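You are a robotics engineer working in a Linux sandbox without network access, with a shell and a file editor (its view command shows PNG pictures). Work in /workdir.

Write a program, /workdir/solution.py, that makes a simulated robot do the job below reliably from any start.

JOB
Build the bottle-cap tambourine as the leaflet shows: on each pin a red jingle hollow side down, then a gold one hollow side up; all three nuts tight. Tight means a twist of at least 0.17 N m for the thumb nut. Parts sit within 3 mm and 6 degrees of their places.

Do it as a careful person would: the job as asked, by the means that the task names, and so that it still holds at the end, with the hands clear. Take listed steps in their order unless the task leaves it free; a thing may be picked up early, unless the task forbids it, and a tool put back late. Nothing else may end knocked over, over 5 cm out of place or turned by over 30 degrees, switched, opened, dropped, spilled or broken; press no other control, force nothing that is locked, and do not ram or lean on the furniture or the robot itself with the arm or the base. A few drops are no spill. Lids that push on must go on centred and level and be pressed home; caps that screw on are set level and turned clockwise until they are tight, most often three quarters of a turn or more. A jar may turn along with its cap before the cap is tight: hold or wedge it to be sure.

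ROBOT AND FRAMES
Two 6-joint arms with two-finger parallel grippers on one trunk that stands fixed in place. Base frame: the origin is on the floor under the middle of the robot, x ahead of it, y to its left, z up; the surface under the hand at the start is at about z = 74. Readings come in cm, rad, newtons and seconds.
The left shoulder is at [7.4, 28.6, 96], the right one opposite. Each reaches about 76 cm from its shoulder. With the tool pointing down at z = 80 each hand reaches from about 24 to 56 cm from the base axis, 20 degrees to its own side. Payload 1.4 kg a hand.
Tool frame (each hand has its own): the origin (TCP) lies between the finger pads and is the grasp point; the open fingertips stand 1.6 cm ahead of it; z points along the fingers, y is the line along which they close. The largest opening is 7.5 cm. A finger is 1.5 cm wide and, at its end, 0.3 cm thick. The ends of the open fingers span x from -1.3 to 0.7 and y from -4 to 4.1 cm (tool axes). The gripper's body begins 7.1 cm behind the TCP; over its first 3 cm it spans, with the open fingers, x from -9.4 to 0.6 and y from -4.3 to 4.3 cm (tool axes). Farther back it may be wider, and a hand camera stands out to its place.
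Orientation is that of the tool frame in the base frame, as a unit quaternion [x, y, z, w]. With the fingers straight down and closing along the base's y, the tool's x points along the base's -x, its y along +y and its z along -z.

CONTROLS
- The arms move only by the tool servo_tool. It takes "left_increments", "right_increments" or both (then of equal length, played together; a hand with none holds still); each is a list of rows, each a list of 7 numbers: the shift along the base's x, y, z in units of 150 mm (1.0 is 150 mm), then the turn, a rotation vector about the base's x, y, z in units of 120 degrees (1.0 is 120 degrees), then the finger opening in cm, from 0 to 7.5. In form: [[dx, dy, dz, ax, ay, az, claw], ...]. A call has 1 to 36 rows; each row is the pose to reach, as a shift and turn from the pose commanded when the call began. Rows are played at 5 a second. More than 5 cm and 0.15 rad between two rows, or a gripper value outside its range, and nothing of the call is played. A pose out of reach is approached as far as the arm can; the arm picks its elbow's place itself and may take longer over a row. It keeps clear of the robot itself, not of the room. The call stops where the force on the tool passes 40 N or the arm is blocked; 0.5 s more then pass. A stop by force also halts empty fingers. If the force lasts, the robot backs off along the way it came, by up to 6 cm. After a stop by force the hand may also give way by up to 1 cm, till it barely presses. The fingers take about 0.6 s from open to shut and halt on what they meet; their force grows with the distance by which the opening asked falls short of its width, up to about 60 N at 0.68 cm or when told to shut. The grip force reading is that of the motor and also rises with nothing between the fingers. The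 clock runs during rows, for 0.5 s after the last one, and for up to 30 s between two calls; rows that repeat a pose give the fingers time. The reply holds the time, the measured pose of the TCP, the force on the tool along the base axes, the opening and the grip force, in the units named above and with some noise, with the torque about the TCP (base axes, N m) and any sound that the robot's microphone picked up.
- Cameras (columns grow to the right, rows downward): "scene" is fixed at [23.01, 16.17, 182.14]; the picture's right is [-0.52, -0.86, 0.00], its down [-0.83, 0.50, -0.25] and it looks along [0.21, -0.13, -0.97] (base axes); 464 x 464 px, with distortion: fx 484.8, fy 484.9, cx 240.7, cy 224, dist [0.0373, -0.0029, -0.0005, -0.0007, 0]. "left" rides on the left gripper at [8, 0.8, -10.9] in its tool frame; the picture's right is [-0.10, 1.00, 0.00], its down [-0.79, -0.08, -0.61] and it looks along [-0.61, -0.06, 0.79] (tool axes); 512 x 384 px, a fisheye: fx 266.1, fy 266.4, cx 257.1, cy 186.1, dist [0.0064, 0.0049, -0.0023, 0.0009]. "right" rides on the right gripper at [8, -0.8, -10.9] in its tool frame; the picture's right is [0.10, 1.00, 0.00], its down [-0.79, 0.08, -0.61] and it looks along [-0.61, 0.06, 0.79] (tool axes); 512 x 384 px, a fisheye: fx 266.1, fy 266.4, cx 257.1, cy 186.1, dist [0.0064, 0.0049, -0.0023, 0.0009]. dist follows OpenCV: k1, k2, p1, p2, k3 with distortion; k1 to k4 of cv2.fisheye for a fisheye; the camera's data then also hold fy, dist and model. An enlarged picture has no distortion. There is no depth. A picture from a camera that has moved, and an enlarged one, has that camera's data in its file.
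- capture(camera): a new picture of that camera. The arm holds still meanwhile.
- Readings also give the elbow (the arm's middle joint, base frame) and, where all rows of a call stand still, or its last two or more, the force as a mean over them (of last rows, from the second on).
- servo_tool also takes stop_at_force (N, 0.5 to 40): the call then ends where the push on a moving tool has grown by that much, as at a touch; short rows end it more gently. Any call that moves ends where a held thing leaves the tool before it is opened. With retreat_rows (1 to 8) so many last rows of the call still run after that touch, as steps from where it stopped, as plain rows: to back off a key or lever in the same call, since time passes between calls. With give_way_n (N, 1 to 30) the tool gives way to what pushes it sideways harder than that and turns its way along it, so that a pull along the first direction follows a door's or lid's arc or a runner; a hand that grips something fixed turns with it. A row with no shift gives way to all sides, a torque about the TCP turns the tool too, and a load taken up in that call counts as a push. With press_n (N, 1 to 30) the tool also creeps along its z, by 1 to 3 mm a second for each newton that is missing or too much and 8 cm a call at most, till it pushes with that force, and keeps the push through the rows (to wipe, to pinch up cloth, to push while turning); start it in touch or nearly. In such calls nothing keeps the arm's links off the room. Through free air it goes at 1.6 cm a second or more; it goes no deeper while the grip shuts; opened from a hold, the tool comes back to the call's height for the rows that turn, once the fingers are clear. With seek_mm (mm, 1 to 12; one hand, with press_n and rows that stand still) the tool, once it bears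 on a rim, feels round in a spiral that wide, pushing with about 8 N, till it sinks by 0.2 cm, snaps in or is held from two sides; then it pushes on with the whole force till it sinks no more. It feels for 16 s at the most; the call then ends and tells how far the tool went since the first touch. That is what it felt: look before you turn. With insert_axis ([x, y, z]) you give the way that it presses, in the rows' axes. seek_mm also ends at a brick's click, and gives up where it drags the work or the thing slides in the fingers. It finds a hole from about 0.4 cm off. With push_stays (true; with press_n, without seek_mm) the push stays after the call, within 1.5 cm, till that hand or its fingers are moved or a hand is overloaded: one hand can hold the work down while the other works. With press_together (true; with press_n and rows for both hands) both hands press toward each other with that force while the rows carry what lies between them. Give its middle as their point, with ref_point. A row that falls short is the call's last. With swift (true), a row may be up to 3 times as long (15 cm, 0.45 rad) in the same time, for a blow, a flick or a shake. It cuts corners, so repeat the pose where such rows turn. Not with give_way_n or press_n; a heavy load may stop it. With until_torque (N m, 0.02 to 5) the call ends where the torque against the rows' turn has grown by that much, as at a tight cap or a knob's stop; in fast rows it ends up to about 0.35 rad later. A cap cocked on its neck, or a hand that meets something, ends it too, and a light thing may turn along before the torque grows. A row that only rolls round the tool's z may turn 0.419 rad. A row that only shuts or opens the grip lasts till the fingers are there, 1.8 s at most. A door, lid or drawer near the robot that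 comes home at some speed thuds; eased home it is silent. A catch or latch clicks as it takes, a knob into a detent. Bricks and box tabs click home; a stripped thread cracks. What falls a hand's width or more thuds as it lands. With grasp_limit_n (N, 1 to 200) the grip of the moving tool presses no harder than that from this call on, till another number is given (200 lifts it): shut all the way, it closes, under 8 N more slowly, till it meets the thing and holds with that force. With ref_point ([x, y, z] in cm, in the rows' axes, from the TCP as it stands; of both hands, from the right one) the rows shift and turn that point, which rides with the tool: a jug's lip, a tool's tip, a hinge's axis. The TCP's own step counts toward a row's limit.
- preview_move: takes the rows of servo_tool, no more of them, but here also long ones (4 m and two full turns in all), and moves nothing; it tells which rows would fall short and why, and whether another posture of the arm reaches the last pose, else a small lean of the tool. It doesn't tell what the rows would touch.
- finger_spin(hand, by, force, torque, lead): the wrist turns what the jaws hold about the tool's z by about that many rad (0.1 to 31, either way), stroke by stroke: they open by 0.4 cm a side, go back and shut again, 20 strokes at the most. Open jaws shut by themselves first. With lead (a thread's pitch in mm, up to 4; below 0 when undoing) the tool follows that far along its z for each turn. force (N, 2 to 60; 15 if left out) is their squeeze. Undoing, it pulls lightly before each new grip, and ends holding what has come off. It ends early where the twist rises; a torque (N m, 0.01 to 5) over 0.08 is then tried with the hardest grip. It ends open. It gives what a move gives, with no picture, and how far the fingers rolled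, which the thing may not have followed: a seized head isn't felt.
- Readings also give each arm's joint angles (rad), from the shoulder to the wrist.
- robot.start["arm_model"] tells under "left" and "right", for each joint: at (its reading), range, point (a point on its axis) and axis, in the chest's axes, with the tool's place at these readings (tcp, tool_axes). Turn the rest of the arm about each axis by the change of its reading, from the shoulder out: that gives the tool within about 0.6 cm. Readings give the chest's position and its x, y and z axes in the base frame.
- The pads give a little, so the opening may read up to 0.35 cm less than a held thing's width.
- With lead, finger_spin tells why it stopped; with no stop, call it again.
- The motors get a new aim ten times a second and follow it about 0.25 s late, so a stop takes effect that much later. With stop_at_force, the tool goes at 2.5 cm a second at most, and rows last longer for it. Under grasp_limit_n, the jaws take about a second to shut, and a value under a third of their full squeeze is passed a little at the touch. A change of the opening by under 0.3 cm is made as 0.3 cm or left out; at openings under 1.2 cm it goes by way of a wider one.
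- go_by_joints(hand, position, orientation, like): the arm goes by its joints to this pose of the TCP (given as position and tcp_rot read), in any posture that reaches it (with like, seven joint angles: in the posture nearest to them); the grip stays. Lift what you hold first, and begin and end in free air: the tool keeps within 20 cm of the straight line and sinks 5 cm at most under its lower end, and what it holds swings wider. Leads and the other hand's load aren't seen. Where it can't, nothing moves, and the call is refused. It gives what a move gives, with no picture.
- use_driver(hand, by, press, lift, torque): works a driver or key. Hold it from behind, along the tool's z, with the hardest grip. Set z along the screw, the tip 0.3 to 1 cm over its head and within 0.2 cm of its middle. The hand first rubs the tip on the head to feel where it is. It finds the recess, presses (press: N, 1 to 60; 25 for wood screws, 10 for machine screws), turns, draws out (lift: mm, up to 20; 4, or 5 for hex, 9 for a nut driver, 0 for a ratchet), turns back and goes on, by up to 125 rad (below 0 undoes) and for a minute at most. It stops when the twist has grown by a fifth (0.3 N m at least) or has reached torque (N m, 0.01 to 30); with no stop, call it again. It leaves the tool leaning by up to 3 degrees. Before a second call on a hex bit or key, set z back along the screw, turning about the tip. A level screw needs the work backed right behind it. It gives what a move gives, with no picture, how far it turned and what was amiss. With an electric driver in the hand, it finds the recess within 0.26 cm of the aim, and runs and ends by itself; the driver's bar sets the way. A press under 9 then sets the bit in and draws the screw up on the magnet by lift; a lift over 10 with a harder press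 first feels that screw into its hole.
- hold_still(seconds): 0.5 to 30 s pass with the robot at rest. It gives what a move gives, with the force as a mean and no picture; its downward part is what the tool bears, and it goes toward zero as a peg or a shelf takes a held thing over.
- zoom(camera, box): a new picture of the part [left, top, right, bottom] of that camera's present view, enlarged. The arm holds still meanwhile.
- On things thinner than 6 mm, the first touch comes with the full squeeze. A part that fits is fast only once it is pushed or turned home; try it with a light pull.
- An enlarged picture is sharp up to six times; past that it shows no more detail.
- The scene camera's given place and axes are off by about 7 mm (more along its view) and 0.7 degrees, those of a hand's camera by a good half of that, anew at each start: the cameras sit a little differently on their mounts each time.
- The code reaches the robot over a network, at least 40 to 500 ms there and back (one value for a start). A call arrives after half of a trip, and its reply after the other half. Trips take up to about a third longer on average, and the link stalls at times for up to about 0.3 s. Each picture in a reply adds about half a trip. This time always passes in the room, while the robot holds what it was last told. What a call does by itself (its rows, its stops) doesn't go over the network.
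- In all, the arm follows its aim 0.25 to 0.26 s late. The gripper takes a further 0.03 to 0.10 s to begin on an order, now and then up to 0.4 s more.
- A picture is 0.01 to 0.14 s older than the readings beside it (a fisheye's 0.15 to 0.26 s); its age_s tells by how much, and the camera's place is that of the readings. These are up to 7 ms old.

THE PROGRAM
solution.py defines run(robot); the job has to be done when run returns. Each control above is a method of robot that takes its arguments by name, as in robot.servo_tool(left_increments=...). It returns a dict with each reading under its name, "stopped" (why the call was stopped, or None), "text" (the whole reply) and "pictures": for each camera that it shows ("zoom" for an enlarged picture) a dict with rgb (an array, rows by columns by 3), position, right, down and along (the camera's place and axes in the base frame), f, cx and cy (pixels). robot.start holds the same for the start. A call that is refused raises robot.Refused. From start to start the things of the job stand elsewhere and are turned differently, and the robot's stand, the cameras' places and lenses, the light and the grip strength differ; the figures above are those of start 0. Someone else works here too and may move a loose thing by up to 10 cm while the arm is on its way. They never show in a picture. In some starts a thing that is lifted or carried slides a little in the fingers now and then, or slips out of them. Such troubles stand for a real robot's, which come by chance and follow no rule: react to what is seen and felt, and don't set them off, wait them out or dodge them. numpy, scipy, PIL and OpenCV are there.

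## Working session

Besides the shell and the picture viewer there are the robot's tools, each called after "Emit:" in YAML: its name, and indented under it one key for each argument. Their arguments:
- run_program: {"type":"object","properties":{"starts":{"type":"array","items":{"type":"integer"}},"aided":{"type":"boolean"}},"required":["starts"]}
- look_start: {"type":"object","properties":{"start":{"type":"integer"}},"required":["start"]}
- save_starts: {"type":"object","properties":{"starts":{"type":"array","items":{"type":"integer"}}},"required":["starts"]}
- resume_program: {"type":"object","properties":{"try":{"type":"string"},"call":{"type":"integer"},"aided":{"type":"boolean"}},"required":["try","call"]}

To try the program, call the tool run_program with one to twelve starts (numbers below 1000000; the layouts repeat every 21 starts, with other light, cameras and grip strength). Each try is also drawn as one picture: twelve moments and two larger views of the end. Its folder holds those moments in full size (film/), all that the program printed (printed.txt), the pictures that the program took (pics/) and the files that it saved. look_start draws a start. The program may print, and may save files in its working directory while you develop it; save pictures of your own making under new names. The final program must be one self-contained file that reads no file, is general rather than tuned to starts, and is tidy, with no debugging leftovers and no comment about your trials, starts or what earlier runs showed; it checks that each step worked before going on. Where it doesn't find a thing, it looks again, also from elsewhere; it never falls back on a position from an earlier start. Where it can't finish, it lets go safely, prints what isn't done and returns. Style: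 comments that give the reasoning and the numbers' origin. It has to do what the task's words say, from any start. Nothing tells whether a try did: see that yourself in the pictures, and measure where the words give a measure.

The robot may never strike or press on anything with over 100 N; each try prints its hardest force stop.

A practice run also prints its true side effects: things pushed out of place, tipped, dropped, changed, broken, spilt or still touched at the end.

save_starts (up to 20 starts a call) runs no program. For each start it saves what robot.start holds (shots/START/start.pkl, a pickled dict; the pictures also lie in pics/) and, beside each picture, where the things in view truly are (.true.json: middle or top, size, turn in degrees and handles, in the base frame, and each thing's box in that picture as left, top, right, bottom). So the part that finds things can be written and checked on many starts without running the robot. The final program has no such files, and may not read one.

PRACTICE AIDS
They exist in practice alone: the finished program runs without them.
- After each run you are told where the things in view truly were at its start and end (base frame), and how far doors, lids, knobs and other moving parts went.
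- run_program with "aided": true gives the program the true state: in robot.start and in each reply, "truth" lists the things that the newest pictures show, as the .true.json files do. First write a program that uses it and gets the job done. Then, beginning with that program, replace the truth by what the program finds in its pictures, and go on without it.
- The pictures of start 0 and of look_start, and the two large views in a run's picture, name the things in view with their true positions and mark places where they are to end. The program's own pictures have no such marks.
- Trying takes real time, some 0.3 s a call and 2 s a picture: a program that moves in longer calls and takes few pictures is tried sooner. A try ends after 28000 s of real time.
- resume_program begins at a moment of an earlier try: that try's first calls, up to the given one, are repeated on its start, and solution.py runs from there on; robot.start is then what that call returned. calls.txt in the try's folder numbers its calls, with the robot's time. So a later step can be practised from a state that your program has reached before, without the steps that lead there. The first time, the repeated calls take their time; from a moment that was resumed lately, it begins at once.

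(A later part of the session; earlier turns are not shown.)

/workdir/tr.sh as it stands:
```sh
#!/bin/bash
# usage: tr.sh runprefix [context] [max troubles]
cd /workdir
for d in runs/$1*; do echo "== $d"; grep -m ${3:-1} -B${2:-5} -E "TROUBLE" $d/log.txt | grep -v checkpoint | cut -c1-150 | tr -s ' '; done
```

```bash
cd /workdir && ls runs | tail -15 && cat solution.py && ./tr.sh 027 4 3 | head -150
```

```text
026_start39
026_start40
026_start41
027_start100
027_start44
027_start50
027_start51
027_start56
027_start58
027_start59
027_start60
027_start61
027_start77
027_start79
027_start80
import sys; sys.path.insert(0,'/workdir')
import harness, core, traceback
from core import *
def attempt(job,name,f):
    core.log('TEST',name)
    for n in range(3):
        try:
            if n: job.clear_hands(); job.look_around()
            f(); core.checkpoint(job); return
        except Trouble as t: core.log('TROUBLE',name,t); core.checkpoint(job)
        except Exception: core.log('TROUBLE BUG',traceback.format_exc()); break
    job.clear_hands()
def far(job):
    for p in list(job.loose[NUT]):
        if apart(p,job.right.base)>62:
            if apart(p,job.right.base)>64 or not job.stances(NUT,p): p=job.draw_near(p)
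            if not job.stances(NUT,p): p=job.draw_near(p)
            job.ferry(NUT,p,lambda spot:True)
def lay(job,h):
    p=min(job.loose[BEAD],key=lambda p:abs(apart(p,job.left.base)-38))
    among=[(job.left,-0.35),(job.left,0.8)]
    for spot in job.free_spots(p)[:30]:
        plan=job.pair_up(job.stances(BEAD,p,among),job.stances(BEAD,spot,among,[job.left.bearing(spot)+(h%5-2)*0.35]),1.15)
        if plan: job.pick(BEAD,p,plan[0]); job.set_down(spot,plan[1]); job.loose[BEAD]=job.loose[BEAD][-1:]; return
def bead(job):
    p=job.loose[BEAD][0] if len(job.loose[BEAD])==1 else min(job.loose[BEAD],key=lambda p:apart(p,job.last))
    job.last=p
    try: job.ferry(BEAD,p,lambda s:True)
    finally: job.last=job.loose[BEAD][-1]
def stray(job,kind):
    job.ferry(kind,job.loose[kind][0],lambda s:True)
def refit(job,kind):
    job.loose[kind]=[p for p in job.loose[kind] if p[2]==TABLE]; job.fit_part(kind,1)
def body(job):
    h=int(round(sum(job.left.robot.start['left_position'])*100))
    job.survey(); core.checkpoint(job)
    attempt(job,'far',lambda:far(job))
    attempt(job,'lay',lambda:lay(job,h))
    attempt(job,'bead',lambda:bead(job))
    attempt(job,'stray',lambda:(stray(job,RED),stray(job,GOLD),job.look_around()))
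    attempt(job,'red',lambda:refit(job,RED))
    attempt(job,'gold',lambda:refit(job,GOLD))
    attempt(job,'teal',lambda:(job.take_teal(job.left),job.clear_hands()))
def run(robot):
    harness.go(robot,cap=20,body=body)
== runs/027_start100
[82] lying [ 0.12 0.41 -0.16] [-0.95 0.3 0.01] share 0.77
[84] grip off [-0.23 0.04 -0.01]
[85] grip off [ 0. 0.02 -0.1 ]
[86] width 1.8 21.7
[92] TROUBLE bead no bead stands at [38. 32.]
== runs/027_start44
[64] stand up right -0.5 roll 0.8 0.65 [32.5 -5. 74. ]
[66] lying [-0.62 0.04 0.01] [-0.01 -1. 0. ] share 0.84
[68] grip off [-0.03 -0.03 0.04]
[69] width 1.81 21.8
[75] TROUBLE bead no bead stands at [32. -5.]
--
[178] width 3.51 26.2
[183] hoop [0.03 0.35 0.04] [0.07 0.07 2.01] share 0.80 margin 1.7
[184] red jingle from [ 39.76 -22.39 74. ] right lean 0.0 roll 0.0 t 383.3
[186] found red jingle 0 [-0. -0. 0.] share 0.00
[186] TROUBLE red no red jingle stands at [ 40. -22.]
== runs/027_start50
[68] stand up left 0.8 roll -0.7 -0.35 [40. 52.5 74. ]
[70] lying [-0.15 -0.01 -0.32] [-0.99 0.11 0.01] share 0.91
[72] grip off [-0.15 -0.11 -0.07]
[73] width 1.8 17.8
[79] TROUBLE bead no bead stands at [40. 52.]
== runs/027_start51
[53] lying [ 0.5 0.92 -0.18] [-0.74 0.67 -0. ] share 0.90
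[55] grip off [-0.2 0.17 -0.26]
[56] grip off [-0.23 0.1 -0.22]
[57] width 1.78 21.3
[63] TROUBLE bead no bead stands at [35. 8.]
--
[94] grip off [0.02 0.03 0.06]
[95] width 1.88 21.2
[101] TEST stray
[101] TROUBLE stray no hand can move the red jingle at [ 57. -13.]
--
[127] gold jingle [[61.0, -15.0, 77.0], [59.0, -20.0, 77.0], [54.0, -29.0, 77.0], [52.0, -34.0, 77.0], [57.0, -25.0, 77.0], [38.0, -36.0, 74.0], [
[127] bead [[61.0, 19.0, 74.0], [35.0, 10.0, 74.0], [36.0, 21.0, 74.0]]
[127] nut [[38.0, -36.0, 74.0], [39.0, -27.0, 74.0], [49.0, -46.0, 74.0]]
[127] teal [58.49 37.63 76.4 ] 76.07359908256839
[127] TROUBLE stray no hand can move the red jingle at [ 56. -13.]
== runs/027_start56
[69] lying [ 0.2 0.3 -0.12] [-0.91 -0.42 0. ] share 0.91
[71] grip off [-0.33 -0.12 -0.4 ]
[72] grip off [-0.28 -0.12 -0.36]
[73] width 1.8 21.3
[79] TROUBLE bead no bead stands at [40. 45.]
== runs/027_start58
[82] lying [-0.32 0.3 -0.13] [-1. -0.05 0. ] share 0.89
[84] grip off [-0.27 -0. 0. ]
[85] grip off [-0.02 0. 0.05]
[86] width 1.8 20.5
[92] TROUBLE bead no bead stands at [38. 32.]
== runs/027_start59
[70] stand up left -0.35 roll -0.0 0.8 [32.5 30. 74. ]
[72] lying [-0.05 -0.12 0.04] [-1. -0. 0.01] share 0.94
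[74] grip off [-0.1 0.03 0.01]
[75] width 1.82 17.7
[81] TROUBLE bead no bead stands at [32. 30.]
--
[110] ferry to [32.5 30. 74. ]
[110] bead from [32.26 30.01 74. ] left lean 0.1 roll 0.0 t 229.5
[112] found bead 0 [-0. -0. 0.] share 0.00
[113] lying [-0. -0. 0.] [ 1. -0. 0.] share 0.00
[113] TROUBLE bead no bead is at [32. 30.]
--
[203] nut [[58.0, -39.0, 74.0], [35.0, -8.0, 74.0], [34.0, -16.0, 74.0], [36.0, -30.0, 74.0]]
[203] teal [48.56 36.18 76.4 ] 76.3882618392488
[203] TEST red
[203] TROUBLE red a red jingle is missing
== runs/027_start60
[69] lying [-0.1 0.01 -0.11] [-0.96 -0.28 -0. ] share 0.90
[71] grip off [-0.31 -0.02 -0.14]
[72] grip off [-0.19 -0.01 -0.08]
[73] width 1.78 18.9
[79] TROUBLE bead no bead stands at [48. 28.]
--
[106] ferry to [50. 42.5 74. ]
[106] bead from [58.06 42.85 74. ] left lean 0.3 roll 0.0 t 199.7
[108] found bead 0 [ 0. 0. -0.] share 0.00
[109] lying [0. 0. 0.] [1. 0. 0.] share 0.00
[109] TROUBLE bead no bead is at [58. 43.]
--
[137] ferry to [40. 7.5 74. ]
[137] bead from [28.94 -5.49 74. ] left lean 0.1 roll 0.0 t 260.9
[139] found bead 0 [ 0.27 0.29 -0. ] share 0.00
[140] lying [0.21 0.18 0. ] [-0.54 0.84 0. ] share 0.03
[140] TROUBLE bead no bead is at [29. -5.]
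== runs/027_start61
[51] lying [-0.03 -0.01 -0.11] [-0.58 0.82 0. ] share 0.93
[53] grip off [-0.13 0.05 -0.17]
[54] grip off [-0.12 0.04 -0.14]
[55] width 1.77 18.2
[61] TROUBLE bead no bead stands at [45. 20.]
--
[113] found gold jingle 1 [ 0.07 -0.01 -0.04] share 0.73
[115] grip off [-0.02 0.01 -0.1 ]
[116] width 3.01 17.9
[118] ARM stopped in row 11 (right hand): the arm was blocked; the commanded pose is now the measured one []
[118] TROUBLE stray stopped in row 11 (right hand): the arm was blocked; the commanded pose is now the measured one
== runs/027_start77
[68] stand up left -0.35 roll -0.4 0.8 [40. 45. 74.]
[70] lying [ 0.22 -0.29 0.04] [-1. -0.04 0.01] share 1.00
[72] grip off [-0.05 0.09 -0.03]
[73] width 1.8 21.8
[79] TROUBLE bead no bead stands at [40. 45.]
--
[211] down [ 0.03 -0.02 -1.01] [-2.4, 1.1, 0.1]
[215] found red jingle 1 [ 0.13 -0.12 0.07] share 0.78
[215] TEST gold
[215] TROUBLE gold a gold jingle is missing
--
[241] nut [[51.0, -44.0, 74.0], [62.0, -42.0, 74.0], [37.0, -32.0, 74.0], [37.0, -25.0, 74.0]]
[241] teal [63.33 33.63 76.4 ] 76.24567688841293
[241] gold jingle from [ 62.23 -41.63 74. ] right lean 0.5 roll 0.0 t 514.4
[243] found gold jingle 1 [-0.33 0.06 -0.08] share 0.30
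[243] TROUBLE gold no gold jingle stands at [ 62. -42.]
== runs/027_start79
[84] lying [-0.1 0.55 -0.15] [-1. -0.01 0.01] share 0.76
[86] grip off [-0.42 0. -0.05]
[87] grip off [-0.06 0.01 0.02]
[88] width 1.79 24.4
[94] TROUBLE bead no bead stands at [38. 32.]
== runs/027_start80
[70] stand up left -0.5 roll -0.8 0.65 [32.5 30. 74. ]
[72] lying [ 0.08 -0.17 -0.03] [-0.71 0.7 0.01] share 0.81
[74] grip off [-0.13 -0.01 -0.07]
[75] width 1.82 16.9
[81] TROUBLE bead no bead stands at [32. 30.]
```

```bash
cd /workdir && ./py stats.py 027 2>&1 | tail -60
```

```text
red 12 held mean [ 0.03 -0.   -0.06 -0.09 -0.42  0.03  0.98] sd [0.09 0.09 0.04 0.56 0.2  0.25 0.03]
gold 11 held mean [ 0.04  0.02 -0.04 -0.03 -0.34  0.06  0.94] sd [0.03 0.11 0.06 0.52 0.2  0.23 0.04]
left 44 off [-0.06  0.01 -0.03] [0.09 0.05 0.14]
right 63 off [-0.04 -0.02  0.09] [0.13 0.05 0.19]
50 196 gold r 0.2 off [-0.3, -0.04, -0.09] held [-0.01, 0.3, 0.08, 0.44, -0.4, -0.09, 0.95] blocked 0
```

```bash
cd /workdir && wc -l src/*.py && cat src/50_job.py
```

```text
  110 src/10_base.py
  394 src/20_vision.py
  329 src/30_arm.py
   56 src/35_calibration.py
   31 src/38_room.py
  310 src/40_bench.py
  576 src/50_job.py
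 1806 total

# ---------------------------------------------------------------- the job

CARRY = 83.0            # TCP height at which a held part clears the bolts by a finger's breadth
NEAR = 28.0             # nothing is put down nearer to the trunk than this x
LEANS = (0.0, 0.1, 0.2, 0.3, 0.4, 0.5, 0.6, 0.7, -0.15, -0.3)   # rad; leaning the fingers outward adds up to 17 cm of reach
RELEASE = {RED: 0.95, GOLD: 1.1, BEAD: 0.5, NUT: CAP + 0.55}    # a part is let go this far over the hoop, the fingertips clear of it
PART_OPENING, RING_OPENING = 4.8, 6.0       # about 1 cm to spare on each side; the jingles wait 5.2 cm apart
RING_WIDTH = HOOP_OUTER - HOOP_INNER + 0.1  # flat pads don't get into the curve
# Where to aim (tool x, y; cm) after a part has met the tip of its post, which takes a miss of 0.15 cm.
RETRIES = [(0, 0), (0.12, 0), (-0.12, 0), (0, 0), (0, 0.13), (0, -0.13), (0.26, 0), (-0.26, 0)]


class Stance:
    """One way for a hand to hold a part that stands at some place."""

    def __init__(self, arm, lean, yaw, T, cost):
        self.arm, self.lean, self.yaw, self.pose, self.cost = arm, lean, yaw, T, cost

    @cached_property
    def roomy(self):
        T = self.pose
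        return not near_trunk(T) or self.arm.has_room(at_height(T, CARRY), shifted(T, [-1, 0, 0]))


def ring_grips(leans):
    """Hand poses in a ring's frame (origin on its top): across its width, midway between two posts."""
    for lean in leans:
        for k in np.arange(8) + 0.5:
            for way in (1, -1):
                R = hand_axes(k * np.pi / 4 + way * np.pi / 2, lean)
                # The fingertips span x from -1.3 to 0.7; their lowest corner stays just over the ring's underside.
                yield lean, pose(R, post_at(k) + (np.sin(lean) - 0.78) * UP - R @ [-0.3, 0, FINGERTIP])


class Job(Bench):
    def __init__(self, robot):
        super().__init__(robot)
        self.carried = None                 # (kind, stance, pose in the tool's frame) of what a hand holds
        self.tried = []                     # the stances used since the last step that worked
        self.turned = dict.fromkeys(BOLTS, 0.0)     # rad that each nut has been screwed on
        self.tight = []
        self.settled = None                 # where the hoop was put to be worked on

    # -- planning a carry

    def stances(self, kind, place, among=None, yaws=None):
        """The ways to hold a part at place. Small leans and rolls and a well bent elbow cost least."""
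        discs, hand, found = self.obstacles(place), hand_points(PART_OPENING), []
        for arm, lean in among or [(arm, lean) for arm in self.arms for lean in LEANS]:
            failed = sum(old.arm is arm and old.lean == lean for old in self.tried)
            for yaw in yaws or arm.bearing(place) + np.array([0, 0.5, -0.5, 1, -1, 1.5, -1.5]):
                T = kind.grip(place, yaw, lean)
                bent = arm.bend(T, at_height(T, CARRY))
                if bent > 0.35 and clearance(apply(T, hand), discs) > 0.15:
                    cost = abs(lean) + 0.4 * abs(wrapped(yaw - arm.bearing(place))) + 1.5 * max(0, 0.8 - bent) + 0.15 * failed
                    found.append(Stance(arm, lean, yaw, T, cost + 2 * (clearance(apply(T, hand), self.tall_things) < 0)))
        return found

    def pair_up(self, firsts, lasts, tilt=0.0):
        """The cheapest two stances of one arm between which the part tilts that much; with the lean kept, it stays level."""
        pairs = [(a, b) for a in firsts for b in lasts if a.arm is b.arm and np.isclose(abs(a.lean - b.lean), tilt)]
        for a, b in sorted(pairs, key=lambda pair: pair[0].cost + pair[1].cost):
            self.park(self.other(a.arm))
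            if a.roomy and b.roomy:
                return a, b

    def free_spots(self, near):
        """Places on the bare table, in easy reach and with room for the fingers, the nearest first."""
        spots = np.stack([GRID_X, GRID_Y, np.full_like(GRID_X, TABLE)], -1)[::5, ::5][self.room[::5, ::5] > 3.5]
        discs = self.obstacles(near) + [[*self.hoop[:2, 3], HOOP_OUTER + 1, CARRY]]
        return sorted((p for p in spots if p[0] > NEAR and 25 < min(apart(p, arm.base) for arm in self.arms) < 46
                       and clearance(p[None] - 9 * UP, discs) > 5), key=lambda p: apart(p, near))

    # -- small parts

    def hover(self, kind, stance):
        stance.arm.opening = PART_OPENING
        stance.arm.arrive(*stance.arm.way_to(raised(stance.pose, kind.high + 1.8), CARRY))

    def lift(self, kind, place, stance, grip, lies):
        """Take the part that was listed at place and has the pose lies, with the hand at grip."""
        arm = stance.arm
        arm.come_down(grip, kind.high + 1.2)
        arm.grip(22, 2 * kind.radius)
        self.loose[kind] = [p for p in self.loose[kind] if p is not place]
        self.carried = kind, stance, inverse(arm.pose) @ lies
        arm.move(raised(arm.pose, 1.2), pace=0.5)       # slowly off the peg

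    def pick(self, kind, place, stance):
        arm = stance.arm
        log(kind.name, "from", place, arm.name, "lean", stance.lean, "roll %.1f" % (stance.yaw - arm.bearing(place)), "t", arm.reply["t"])
        self.tried.append(stance)
        self.hover(kind, stance)
        try:
            seen = self.find_part(arm, kind, place)
        except Trouble:
            if kind is BEAD:
                self.stand_up(place, *self.find_lying_bead(arm, place))
            raise
        self.lift(kind, place, stance, kind.grip(seen, stance.yaw, stance.lean), flat_pose(seen))

    def let_go(self):
        self.carried[1].arm.fingers(PART_OPENING)
        self.carried = None

    def set_down(self, goal, stance):
        kind, _, held = self.carried
        arm, R = stance.arm, stance.pose[:3, :3]
        rims = apply(held, np.vstack([circle(r, z, 12)[0] for r, z in kind.profile])) @ R.T
        T = pose(R, goal - [*rims[:, :2].mean(0), rims[:, 2].min()])
        arm.move(*arm.way_to(raised(T, 1.5), CARRY))
        arm.move(raised(T, -0.3), pace=0.5, free=False)
        arm.relax()
        self.let_go()
        arm.rise(CARRY)
        self.loose[kind].append(goal)

    def stand_up(self, place, middle, bore):
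        """Tip a lying bead by 66 degrees in the fingers and set it down; from over 48 it falls upright by itself."""
        among = [(arm, lean) for arm in self.arms for lean in (-0.5, -0.35, 0.65, 0.8)]
        yaws, spots = [bore, bore + np.pi], self.free_spots(place)[:40:2]
        # If no hand can lean that way where the bead lies, it is first laid elsewhere, its bore toward the arm.
        for tilt, firsts in ((1.15, self.stances(BEAD, place, among, yaws)), (0, self.stances(BEAD, place, None, yaws))):
            leans = among if tilt else {(a.arm, a.lean): 0 for a in firsts}
            for spot in spots if firsts else []:
                plan = self.pair_up(firsts, self.stances(BEAD, spot, leans), tilt)
                if plan:
                    first, last = plan
                    log("stand up", first.arm.name, first.lean, "roll %.1f" % wrapped(first.yaw - first.arm.bearing(place)), last.lean, spot)
                    self.hover(BEAD, first)
                    middle, bore = self.find_lying_bead(first.arm, place)
                    yaw = first.yaw + wrapped(bore - first.yaw, np.pi)
                    self.lift(BEAD, place, first, BEAD.grip(middle, yaw, first.lean), lying_bead(middle, yaw))
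                    return self.set_down(spot, last)

    def ferry(self, kind, place, suits):
        """Move a part to the nearest free spot that suits."""
        firsts = self.stances(kind, place)
        for spot in [spot for spot in self.free_spots(place) if suits(spot)][:25] if firsts else []:
            plan = self.pair_up(firsts, self.stances(kind, spot, {(a.arm, a.lean): 0 for a in firsts}))
            if plan:
                log("ferry to", spot)
                self.pick(kind, place, plan[0])
                return self.set_down(spot, plan[1])
        raise Trouble("no hand can move the %s at %s" % (kind.name, np.round(place[:2])))

    def draw_near(self, place):
        """Drag a nut that is too far off to be pinched, with the shut fingertips hooked behind it.

        With the camera turned to the side the hand can lean till it lies almost in line with the arm.
        """
        arm = min(self.arms, key=lambda arm: apart(place, arm.base))
        hand, discs, plans = hand_points(0), self.obstacles(place), []

        def hook(R, at):
            behind = R[:, 2] * [1, 1, 0] / np.linalg.norm(R[:2, 2])
            return pose(R, at + (NUT.radius + 0.8) * behind + 0.4 * UP - R @ [-0.1, 0, FINGERTIP])

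        for lean, roll, aside, length in product((0.7, 0.8, 0.9, 1.0), (1.57, -1.57), (0, 0.2, -0.2, 0.4, -0.4), (8, 5, 3)):
            yaw = arm.bearing(place) + aside
            R, pull = hand_axes(yaw, lean) @ turn([0, 0, roll]), -length * heading(yaw)
            way = [hook(R, place + share * pull) for share in (0, 0.5, 1)]
            if self.room_at(place + pull)[0] > 2 and arm.bend(*way, at_height(way[0], CARRY)) > 0.45:
                points = np.vstack([apply(T, hand) for T in way])
                if clearance(points, discs) > 0.3:
                    plans.append((lean + abs(aside) - 0.1 * length + 2 * (clearance(points, self.tall_things) < 0), R, pull))
        if not plans:
            raise Trouble("no hand reaches the nut at %s" % np.round(place[:2]))
        _, R, pull = min(plans, key=lambda plan: plan[0])
        log("draw", place, pull, R[:, 2])
        self.park(self.other(arm))
        arm.opening = 0
        arm.arrive(*arm.way_to(raised(hook(R, place + pull), 6), CARRY), raised(hook(R, place), 3))
        seen = self.find_part(arm, NUT, place)
        arm.arrive(raised(hook(R, seen), 1.5), pace=1.0)
        pressed = raised(hook(R, seen), -1.2)       # a few newtons keep the tips on the table
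        arm.move(pressed, pace=0.5, free=False)
        log("   on it", gap(arm.pose, hook(R, seen))[:3], arm.reply[arm.name + "_force"])
        arm.follow(arm.path_through([shifted(pressed, pull)], 0.8, arm.joints_for(pressed)), free=False)
        arm.move(raised(hook(R, seen + pull), 3), pace=1.0, rest=1)
        drawn = np.r_[self.find_part(arm, NUT, seen + pull, 4)[:2], TABLE]
        self.loose[NUT] = [drawn if p is place else p for p in self.loose[NUT]]
        return drawn

    def thread(self, k, stance):
        """Bring the held part's hole onto post k. Returns the hand's pose with the hole at the post's tip, and that tip."""
        kind, first, guess = self.carried
        arm, axes, held = stance.arm, stance.pose[:3, :3], guess
        tip, retries = apply(self.hoop, post_at(k) + UP * post_high(k)), list(RETRIES)
        for _ in range(len(RETRIES) + 3):
            point = apply(held, kind.mouth * UP)
            q = arm.joints_for(pose(axes, tip - axes @ point))
            if q is None or not retries:
                break
            hover = arm.pose_at(arm.sunk(q, point, tip[2] + kind.radius + kind.mouth + 0.5))    # from there the tip shows
            arm.arrive(*arm.way_to(hover, CARRY))
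            held = self.held_part(arm, kind, held)
            self.carried, point = (kind, first, held), apply(held, kind.mouth * UP) + [*retries[0], 0]
            tip = self.tip_of(arm, k)
            log("   miss", arm.landing(arm.q, [point], [tip]))
            for _ in range(4):
                t = arm.reply["t"]  # DEV
                aimed = arm.aim([point], [tip], 0.05)
                if not aimed:
                    break
                tip = self.tip_of(arm, k)
                log("   aimed", "%.1f s" % (arm.reply["t"] - t), arm.landing(arm.q, [point], [tip]))
                if np.linalg.norm(arm.landing(arm.q, [point], [tip])) < 0.075:
                    break
            if not aimed:
                continue
            R = arm.pose_at(arm.sunk(arm.q, point, tip[2]))[:3, :3]
            entry = pose(R, tip - R @ point)
            self.pending = kind, k
            arm.sink(point, tip[2] - 0.5, raised(entry, -0.9))
            log("   down", apply(arm.pose, point) - tip, arm.reply[arm.name + "_force"])
            if apply(arm.pose, point)[2] < tip[2] - 0.55:       # a part that stands on the tip reads 0.2 to 0.3 lower
                return entry, tip
            log("   BLOCKED")
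            retries.pop(0)
            arm.move(raised(arm.pose, 1.2), pace=0.6, free=False)
        raise Trouble("the %s does not go onto its post" % kind.name)

    def fit_part(self, kind, k):
        """Take a waiting part and put it on post k."""
        if not self.loose[kind]:
            raise Trouble("a %s is missing" % kind.name)
        self.bring_hoop_near()
        # Leaning more than 0.5 rad, the camera is too low to judge the post's place.
        lasts = [b for b in self.stances(kind, apply(self.hoop, post_at(k) + RELEASE[kind] * UP)) if b.lean <= 0.5]
        place = min(self.loose[kind], key=lambda p: apart(p, self.hoop[:3, 3]))
        for _ in range(3):
            if kind is NUT and not self.stances(kind, place):
                place = self.draw_near(place)
        plan = self.pair_up(self.stances(kind, place), lasts)
        if not plan:
            among = {(b.arm, b.lean): 0 for b in lasts}
            self.ferry(kind, place, lambda spot: any(a.bend(kind.grip(spot, a.bearing(spot), lean)) > 0.7 for a, lean in among))
            place = self.loose[kind][-1]
            plan = self.pair_up(self.stances(kind, place), lasts)
        if not plan:
            raise Trouble("no hand can bring the %s to its post" % kind.name)
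        arm = plan[0].arm
        self.pick(kind, place, plan[0])
        log("   to post", k, "roll %.1f" % (plan[1].yaw - arm.bearing(plan[1].pose[:3, 3])))
        entry, tip = self.thread(k, plan[1])
        if kind is not NUT:
            arm.move(raised(entry, RELEASE[kind] + kind.mouth - post_high(k)), pace=0.5, free=False)
        self.let_go()
        arm.move(raised(entry, 1.0), pace=1.2, rest=1)
        seat = tip + (SEAT[kind] + 0.5 * (kind is NUT) - post_high(k)) * UP
        if np.linalg.norm(self.find_part(arm, kind, seat, 0.8) - seat) > 0.8:
            raise Trouble("the %s does not sit on its post" % kind.name)
        self.fitted[kind].append(k)
        self.pending = None

    # -- the hoop as a whole

    def work_place(self):
        """Where the hoop should lie: the right hand serves all posts, and the left brings the teal hoop.

        Returns that place and the loose parts that stand in the way there.
        """
        here = self.hoop[:3, 3]
        need = min(HOOP_OUTER + 1, self.room_at(here)[0] - 0.3)
        best = (np.inf, here, [])
        for goal in [here] + [np.array([x, y, HOOP_TOP]) for x in range(37, 56) for y in range(-15, 16)]:
            way = np.linspace(here, goal, 12)
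< truncated lines 278-280 >
...0] and self.room_at(way).min() > need:
                in_way = [(kind, p) for kind, p in self.on_table() if goal is not here and min(apart(p, w) for w in way[1:]) < HOOP_OUTER + 3]
                best = min(best, (cost + len(in_way), goal, in_way), key=lambda choice: choice[0])
        return best[1:]

    def bring_hoop_near(self):
        here = self.hoop[:3, 3]
        if self.settled is not None and apart(here, self.settled) < 3:
            return
        goal, in_way = self.work_place()
        log("work place", goal, len(in_way))
        for kind, place in in_way:
            self.ferry(kind, place, lambda spot: min(apart(spot, w) for w in np.linspace(here, goal, 12)) > HOOP_OUTER + 5)
        self.slide_hoop(flat_pose(goal, yaw_of(self.hoop)), 1.5, np.pi)
        self.settled = self.hoop[:3, 3]

    def slide_plan(self, goal):
        """The arm and grip that take the hoop farthest toward goal, and the share of the way that they manage."""
        hand, discs, plans = hand_points(RING_OPENING), self.obstacles(hoop=False), []
        for lean, G in ring_grips((0, 0.25, 0.5)):
            G = raised(G, CAP * self.capped)
            if clearance(apply(self.hoop @ G, hand_points(RING_WIDTH + 0.2)), self.post_discs(self.hoop)) < 0:
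                continue
            for arm in self.arms:
                done = 0
                for share in np.linspace(0, 1, 11):
                    T = between(self.hoop, goal, share) @ G
                    if T[0, 3] < NEAR or arm.bend(T, raised(T, 5)) < 0.5 or clearance(apply(T, hand), discs) < 0.2:
                        break
                    done = share
                if done:
                    plans.append((done - 0.1 * lean + 0.02 * arm.bend(self.hoop @ G), arm, G, done))
        for _, arm, G, share in sorted(plans, key=lambda plan: -plan[0]):
            way = [raised(self.hoop @ G, 5)] + [between(self.hoop, goal, s) @ G for s in np.linspace(0, share, 4)]
            self.park(self.other(arm))
            if not any(map(near_trunk, way)) or arm.has_room(*way):
                return arm, G, share
        raise Trouble("no hand can shift the hoop")

    def slide_hoop(self, goal, near, angle):
        """Slide the hoop over the table by its rim, till it is within near (cm) and angle (rad) of goal."""
        for _ in range(6):
            miss = gap(goal, self.hoop)
            if np.linalg.norm(miss[:2]) < near and abs(miss[5]) < angle:
                return
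            arm, G, share = self.slide_plan(goal)
            log("slide", miss[:2], "%.0f" % np.degrees(miss[5]), arm.name, "share", share, "t", arm.reply["t"])
            arm.opening = RING_OPENING
            arm.arrive(*arm.way_to(raised(self.hoop @ G, 5), CARRY + 1))
            start = self.refit_hoop(arm.capture(), 1.0)
            start = flat_pose(start[:3, 3], yaw_of(start))
            arm.come_down(start @ G, 2.5)
            arm.grip(30, RING_WIDTH)
            held = inverse(arm.pose) @ self.hoop
            way = [raised(between(start, goal, s) @ G, 0.1) for s in np.linspace(0, share, 12)[1:]]
            arm.move(*way, pace=2.0, free=False)
            arm.relax()
            slid = arm.pose @ held
            self.hoop = flat_pose([*slid[:2, 3], HOOP_TOP], yaw_of(slid))
            arm.fingers(RING_OPENING)
            arm.move(raised(arm.pose, 5), pace=1.5, rest=1)
            self.refit_hoop(arm.capture(), 1.0)
        raise Trouble("the hoop does not get to its place")

    # -- the teal hoop

    def teal_grip(self, arm):
        """The grip on the teal hoop nearest to the arm."""
        for _, G in sorted(ring_grips((0, 0.2, 0.4)), key=lambda grip: (grip[0], apart((self.teal @ grip[1])[:3, 3], arm.base))):
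            T = self.teal @ G
            if (arm.bend(T, raised(T, 8)) > 0.4 and clearance(apply(T, hand_points(RING_OPENING)), self.obstacles(self.teal)) > 0
                    and (not near_trunk(T) or arm.has_room(raised(T, 8), T))):
                return G
        raise Trouble("no hand can take the teal hoop")

    def take_teal(self, arm):
        """Lift the teal hoop; returns its pose in the tool's frame."""
        self.park(self.other(arm))
        arm.opening = RING_OPENING
        for height in (6, 2.5):       # the first look shows its holes, between which it is taken
            G = self.teal_grip(arm)
            arm.arrive(*arm.way_to(raised(self.teal @ G, height), CARRY + 1))
            view = arm.capture()
            seen = view.pose @ self.find_teal(view, inverse(view.pose) @ self.teal, 1.0)
            self.teal = flat_pose([*seen[:2, 3], self.teal[2, 3]], yaw_of(seen))
        ring = flat_pose(seen[:3, 3], yaw_of(seen))
        arm.come_down(ring @ G, 2)
        arm.grip(200, RING_WIDTH)
        held = inverse(arm.pose) @ ring
        self.carried = None, Stance(arm, 0, 0, arm.pose, 0), held
        arm.move(raised(arm.pose, 1.5), pace=0.5)
        arm.move(at_height(arm.pose, CARRY + 2), rest=1)
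        was = held  # DEV
        held = arm.mount @ self.find_teal(arm.capture(), inverse(arm.mount) @ held, 0.6)
        log("   held", gap(held, was)[:3], np.degrees(gap(held, was)[3:]))
        return held

    def fit_teal(self):
        """Lower the teal hoop over all three bolts at once."""
        self.bring_hoop_near()
        arm = self.left
        log("teal t", arm.reply["t"])
        held = self.take_teal(arm)
        turns = sorted((held @ flat_pose([0, 0, 0], k * np.pi / 4) for k in range(8)),
                       key=lambda Z: apart((self.hoop @ inverse(Z))[:3, 3], arm.base))
        held = next((Z for Z in turns if arm.bend(*(raised(self.hoop @ inverse(Z), z) for z in (CAP, 9))) > 0.5), None)
        if held is None:
            raise Trouble("the teal hoop cannot be brought over the bolts")
        holes = [post_at(k) - HOOP_THICK * UP for k in BOLTS]
        H = self.hoop
        for attempt in range(5):
            entry = raised(flat_pose(H[:3, 3], yaw_of(H)) @ inverse(held), BOLT_HIGH + HOOP_THICK)
            hover = arm.pose_at(arm.sunk(arm.joints_for(entry), held[:3, 3], H[2, 3] + BOLT_HIGH + HOOP_THICK + 0.7))
            arm.arrive(*arm.way_to(hover, CARRY + 2))
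            for look in range(4):
                view = arm.capture()
                H = self.refit_hoop(view, least=0.15)
                held = arm.mount @ self.find_teal(view, inverse(arm.mount) @ held, 0.3)
                points, tips = apply(held, holes), apply(H, [post_at(k) + BOLT_HIGH * UP for k in BOLTS])
                miss = np.linalg.norm(arm.landing(arm.q, points, tips), axis=1).max()
                log("   miss", arm.landing(arm.q, points, tips).ravel(), "heights", (apply(arm.pose, points) - tips)[:, 2])
                if miss < 0.1 or miss > 0.3 or look == 3 or not arm.aim(points, tips, 0.07):
                    break
            if miss > 0.1:
                continue
            point, tip = points.mean(0), tips.mean(0)
            entry = arm.pose_at(arm.sunk(arm.q, point, tip[2]))
            arm.sink(point, tip[2] - 0.5, raised(entry, -1.2))
            view = arm.capture()
            seen = view.pose @ self.find_teal(view, inverse(arm.mount) @ held, 0.6)
            log("   down", (apply(arm.pose, points) - tips)[:, 2], (apply(seen, holes) - tips)[:, 2], arm.reply[arm.name + "_force"])
            if (apply(seen, holes) - tips)[:, 2].max() < -0.3:
                break
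            arm.move(raised(arm.pose, 1.5), pace=0.6, free=False)
        else:
            raise Trouble("the teal hoop does not go over the bolts")
        arm.move(raised(entry, -2.2), pace=0.4, free=False)
        arm.fingers(RING_OPENING)
        self.carried, self.capped = None, True
        arm.move(raised(entry, 2), pace=1.2, rest=1)
        self.refit_hoop(arm.capture())

    # -- the nuts

    def face_bolt(self, k):
        """Turn the hoop so that bolt k is on the right arm's side, where the upright hand can roll freely."""
        self.bring_hoop_near()
        centre = self.hoop[:3, 3]
        side = self.right.bearing(centre) + np.pi + 0.4     # a little away from the left hand
        self.slide_hoop(flat_pose(centre, side - k * np.pi / 4), 3.0, 0.25)

    def hold_down(self, k):
        """The left fingertips press on the teal hoop opposite bolt k, the hand leaning away from the right one."""
        arm = self.left
        arm.opening = 0

        def touch(R):
            return pose(R, apply(self.hoop, post_at(k + 4) + CAP * UP) - R @ [-0.3, 0, FINGERTIP])

        for yaw in (0, 0.3, 0.6, 0.9):
            R = turn([0, 0, yaw]) @ turn([-0.7, 0, 0]) @ hand_axes(0)
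            if arm.bend(touch(R), raised(touch(R), 5)) > 0.6:
                break
        arm.arrive(*arm.way_to(raised(touch(R), 4), CARRY + 2))
        self.refit_hoop(arm.capture(), 2.5, least=0.2)      # the free strokes have pushed it about
        arm.arrive(raised(touch(R), 1.5), pace=1.5)
        arm.move(raised(touch(R), -1.8), pace=0.5, free=False)      # the soft arm makes 7 N of that
        log("   hold", yaw, gap(arm.pose, touch(R))[:3], arm.reply["left_force"])
        if abs(gap(arm.pose, touch(R))[2]) > 0.9:
            raise Trouble("the left hand does not rest on the teal hoop")

    def screw_home(self, k):
        """Run the nut on bolt k down and tighten it, stroke by stroke."""
        arm, holding, idle = self.right, False, []
        self.face_bolt(k)
        self.park(self.left)
        nut = apply(self.hoop, post_at(k))
        yaw = arm.bearing(nut)

        def grip(roll):
            return NUT.grip(nut, yaw + roll, 0)

        def widest():
            for sweep in (1.8, 1.6, 1.4, 1.1, 0.8):
                if arm.bend(grip(0)) > 0.3 and arm.has_room(*(grip(r) for r in np.linspace(sweep, -sweep, 9))):
                    return sweep
            raise Trouble("the right hand has no room to turn the nut")

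        def roll_to(end, pace, height=0.0, **options):
            rolls = np.linspace(roll, end, int(abs(end - roll) / pace) + 2)[1:]
            arm.follow([arm.joints_for(raised(grip(r), height)) for r in rolls], free=False, swift=True, **options)
            return end

        arm.opening, sweep, roll, twist = PART_OPENING, None, 0.0, 0.0
        while self.turned[k] < 12 * 2 * np.pi:
            turns = self.turned[k] / (2 * np.pi)
            nut[2] = HOOP_TOP + CAP + max(0, 0.55 - 0.1 * turns)        # it starts 5.5 mm up; the pitch is 1 mm
            if sweep is None:
                arm.move(*arm.way_to(raised(grip(0), 1.5), CARRY))
                sweep = widest()
            if turns > 4.9 and not holding:
                self.hoop = shifted(self.hoop, (nut - apply(self.hoop, post_at(k))) * [1, 1, 0])
                self.hold_down(k)
                holding, sweep = True, widest()
            roll = roll_to(sweep, BACK, 0.4, rest=2)
            nut = self.find_part(arm, NUT, nut)
            arm.move(grip(sweep), pace=0.5)
            arm.grip(35 if holding else 12, 2 * NUT.radius)
            while roll > 0.01 - sweep and twist < TWIST:
                step = min(roll + sweep, max(0.45, (TWIST - twist) / 0.12) if holding else np.inf)
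                roll = roll_to(roll - step, FORTH if turns and twist < 0.1 else 0.13)
                self.turned[k] += step
                torque = arm.reply["right_torque"][2]
                idle += [] if holding else [torque]
                twist = max(twist, torque - np.median(idle or [0.1])) if holding else 0
                log("      turns %.2f" % (self.turned[k] / 2 / np.pi), "torque %.2f" % torque, gap(arm.pose, grip(roll))[:3], arm.width, "t", arm.reply["t"])
            arm.relax()
            arm.fingers(PART_OPENING)
            if twist >= TWIST:
                self.tight.append(k)
                log("TIGHT", k, "idle %.2f" % np.median(idle or [0.1]), "t", arm.reply["t"])
                break
        arm.rise(CARRY)
        self.left.rise(CARRY + 2)
        self.refit_hoop(arm.capture(), 2.5)
        if k not in self.tight:
            raise Trouble("the nut does not get tight")

    # -- all of it

    def next_step(self):
        """The leaflet's next step that is not done yet, as (what, how)."""
        if self.hoop is None:
            return "finding the parts", self.survey
        for kind in (RED, GOLD, BEAD):
            for k in POSTS[kind]:
                if k not in self.fitted[kind]:
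                    return "a " + kind.name, lambda: self.fit_part(kind, k)
        if not self.capped:
            return "the teal hoop", self.fit_teal
        side = self.right.bearing(self.hoop[:3, 3]) + np.pi + 0.4
        for k in sorted(set(BOLTS) - set(self.tight), key=lambda k: abs(wrapped(yaw_of(self.hoop) + k * np.pi / 4 - side))):
            if k in self.fitted[NUT]:
                return "tightening a nut", lambda: self.screw_home(k)
            return "a nut", lambda: (self.face_bolt(k), self.fit_part(NUT, k))

    def put_back(self):
        """Set a carried part on the table, or the teal hoop where it was taken."""
        kind, stance, _ = self.carried
        arm = stance.arm
        arm.rise(CARRY + 2)
        if kind is None:
            arm.move(*arm.way_to(raised(stance.pose, 1.5), CARRY + 2))
            arm.move(stance.pose, pace=0.5, free=False)
            return arm.fingers(RING_OPENING)
        for spot in self.free_spots(arm.pose[:3, 3])[:25]:
            lasts = self.stances(kind, spot, [(arm, stance.lean)])
            plan = self.pair_up(lasts, lasts)
            if plan:
                return self.set_down(spot, plan[0])

    def clear_hands(self):
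        """Put down what is carried, let go of what is not, and lift both hands."""
        if self.carried:
            arm = self.carried[1].arm
            # What has shifted in the fingers may be jammed on a post, and would lift the hoop with it.
            if arm.width > 1 and not (arm.lost and self.pending):
                with suppress(Trouble):
                    self.put_back()
            self.carried = None
        for arm in self.arms:
            if arm.opening == 0 and arm.width > 0.1:
                arm.fingers(min(arm.width + 2, 7.5))
            arm.rise(CARRY + 2)

    def build(self):
        """Work through the leaflet. After any trouble the hands are cleared and everything is looked for anew."""
        troubles = 0
        while self.next_step() and troubles <= MAX_TROUBLES:
            try:
                if troubles:
                    self.clear_hands()
                    self.look_around()
                self.next_step()[1]()
                troubles, self.tried = 0, []
            except (Trouble, self.left.robot.Refused) as trouble:
                log("TROUBLE", self.next_step() and self.next_step()[0], trouble)
                troubles += 1
            checkpoint(self)
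        self.clear_hands()
        for arm in self.arms:
            self.park(arm)


TWIST = 0.3
FORTH, BACK = 0.22, 0.33
MAX_TROUBLES = 0


def log(*words):
    print(*words)


def checkpoint(job):
    pass
```

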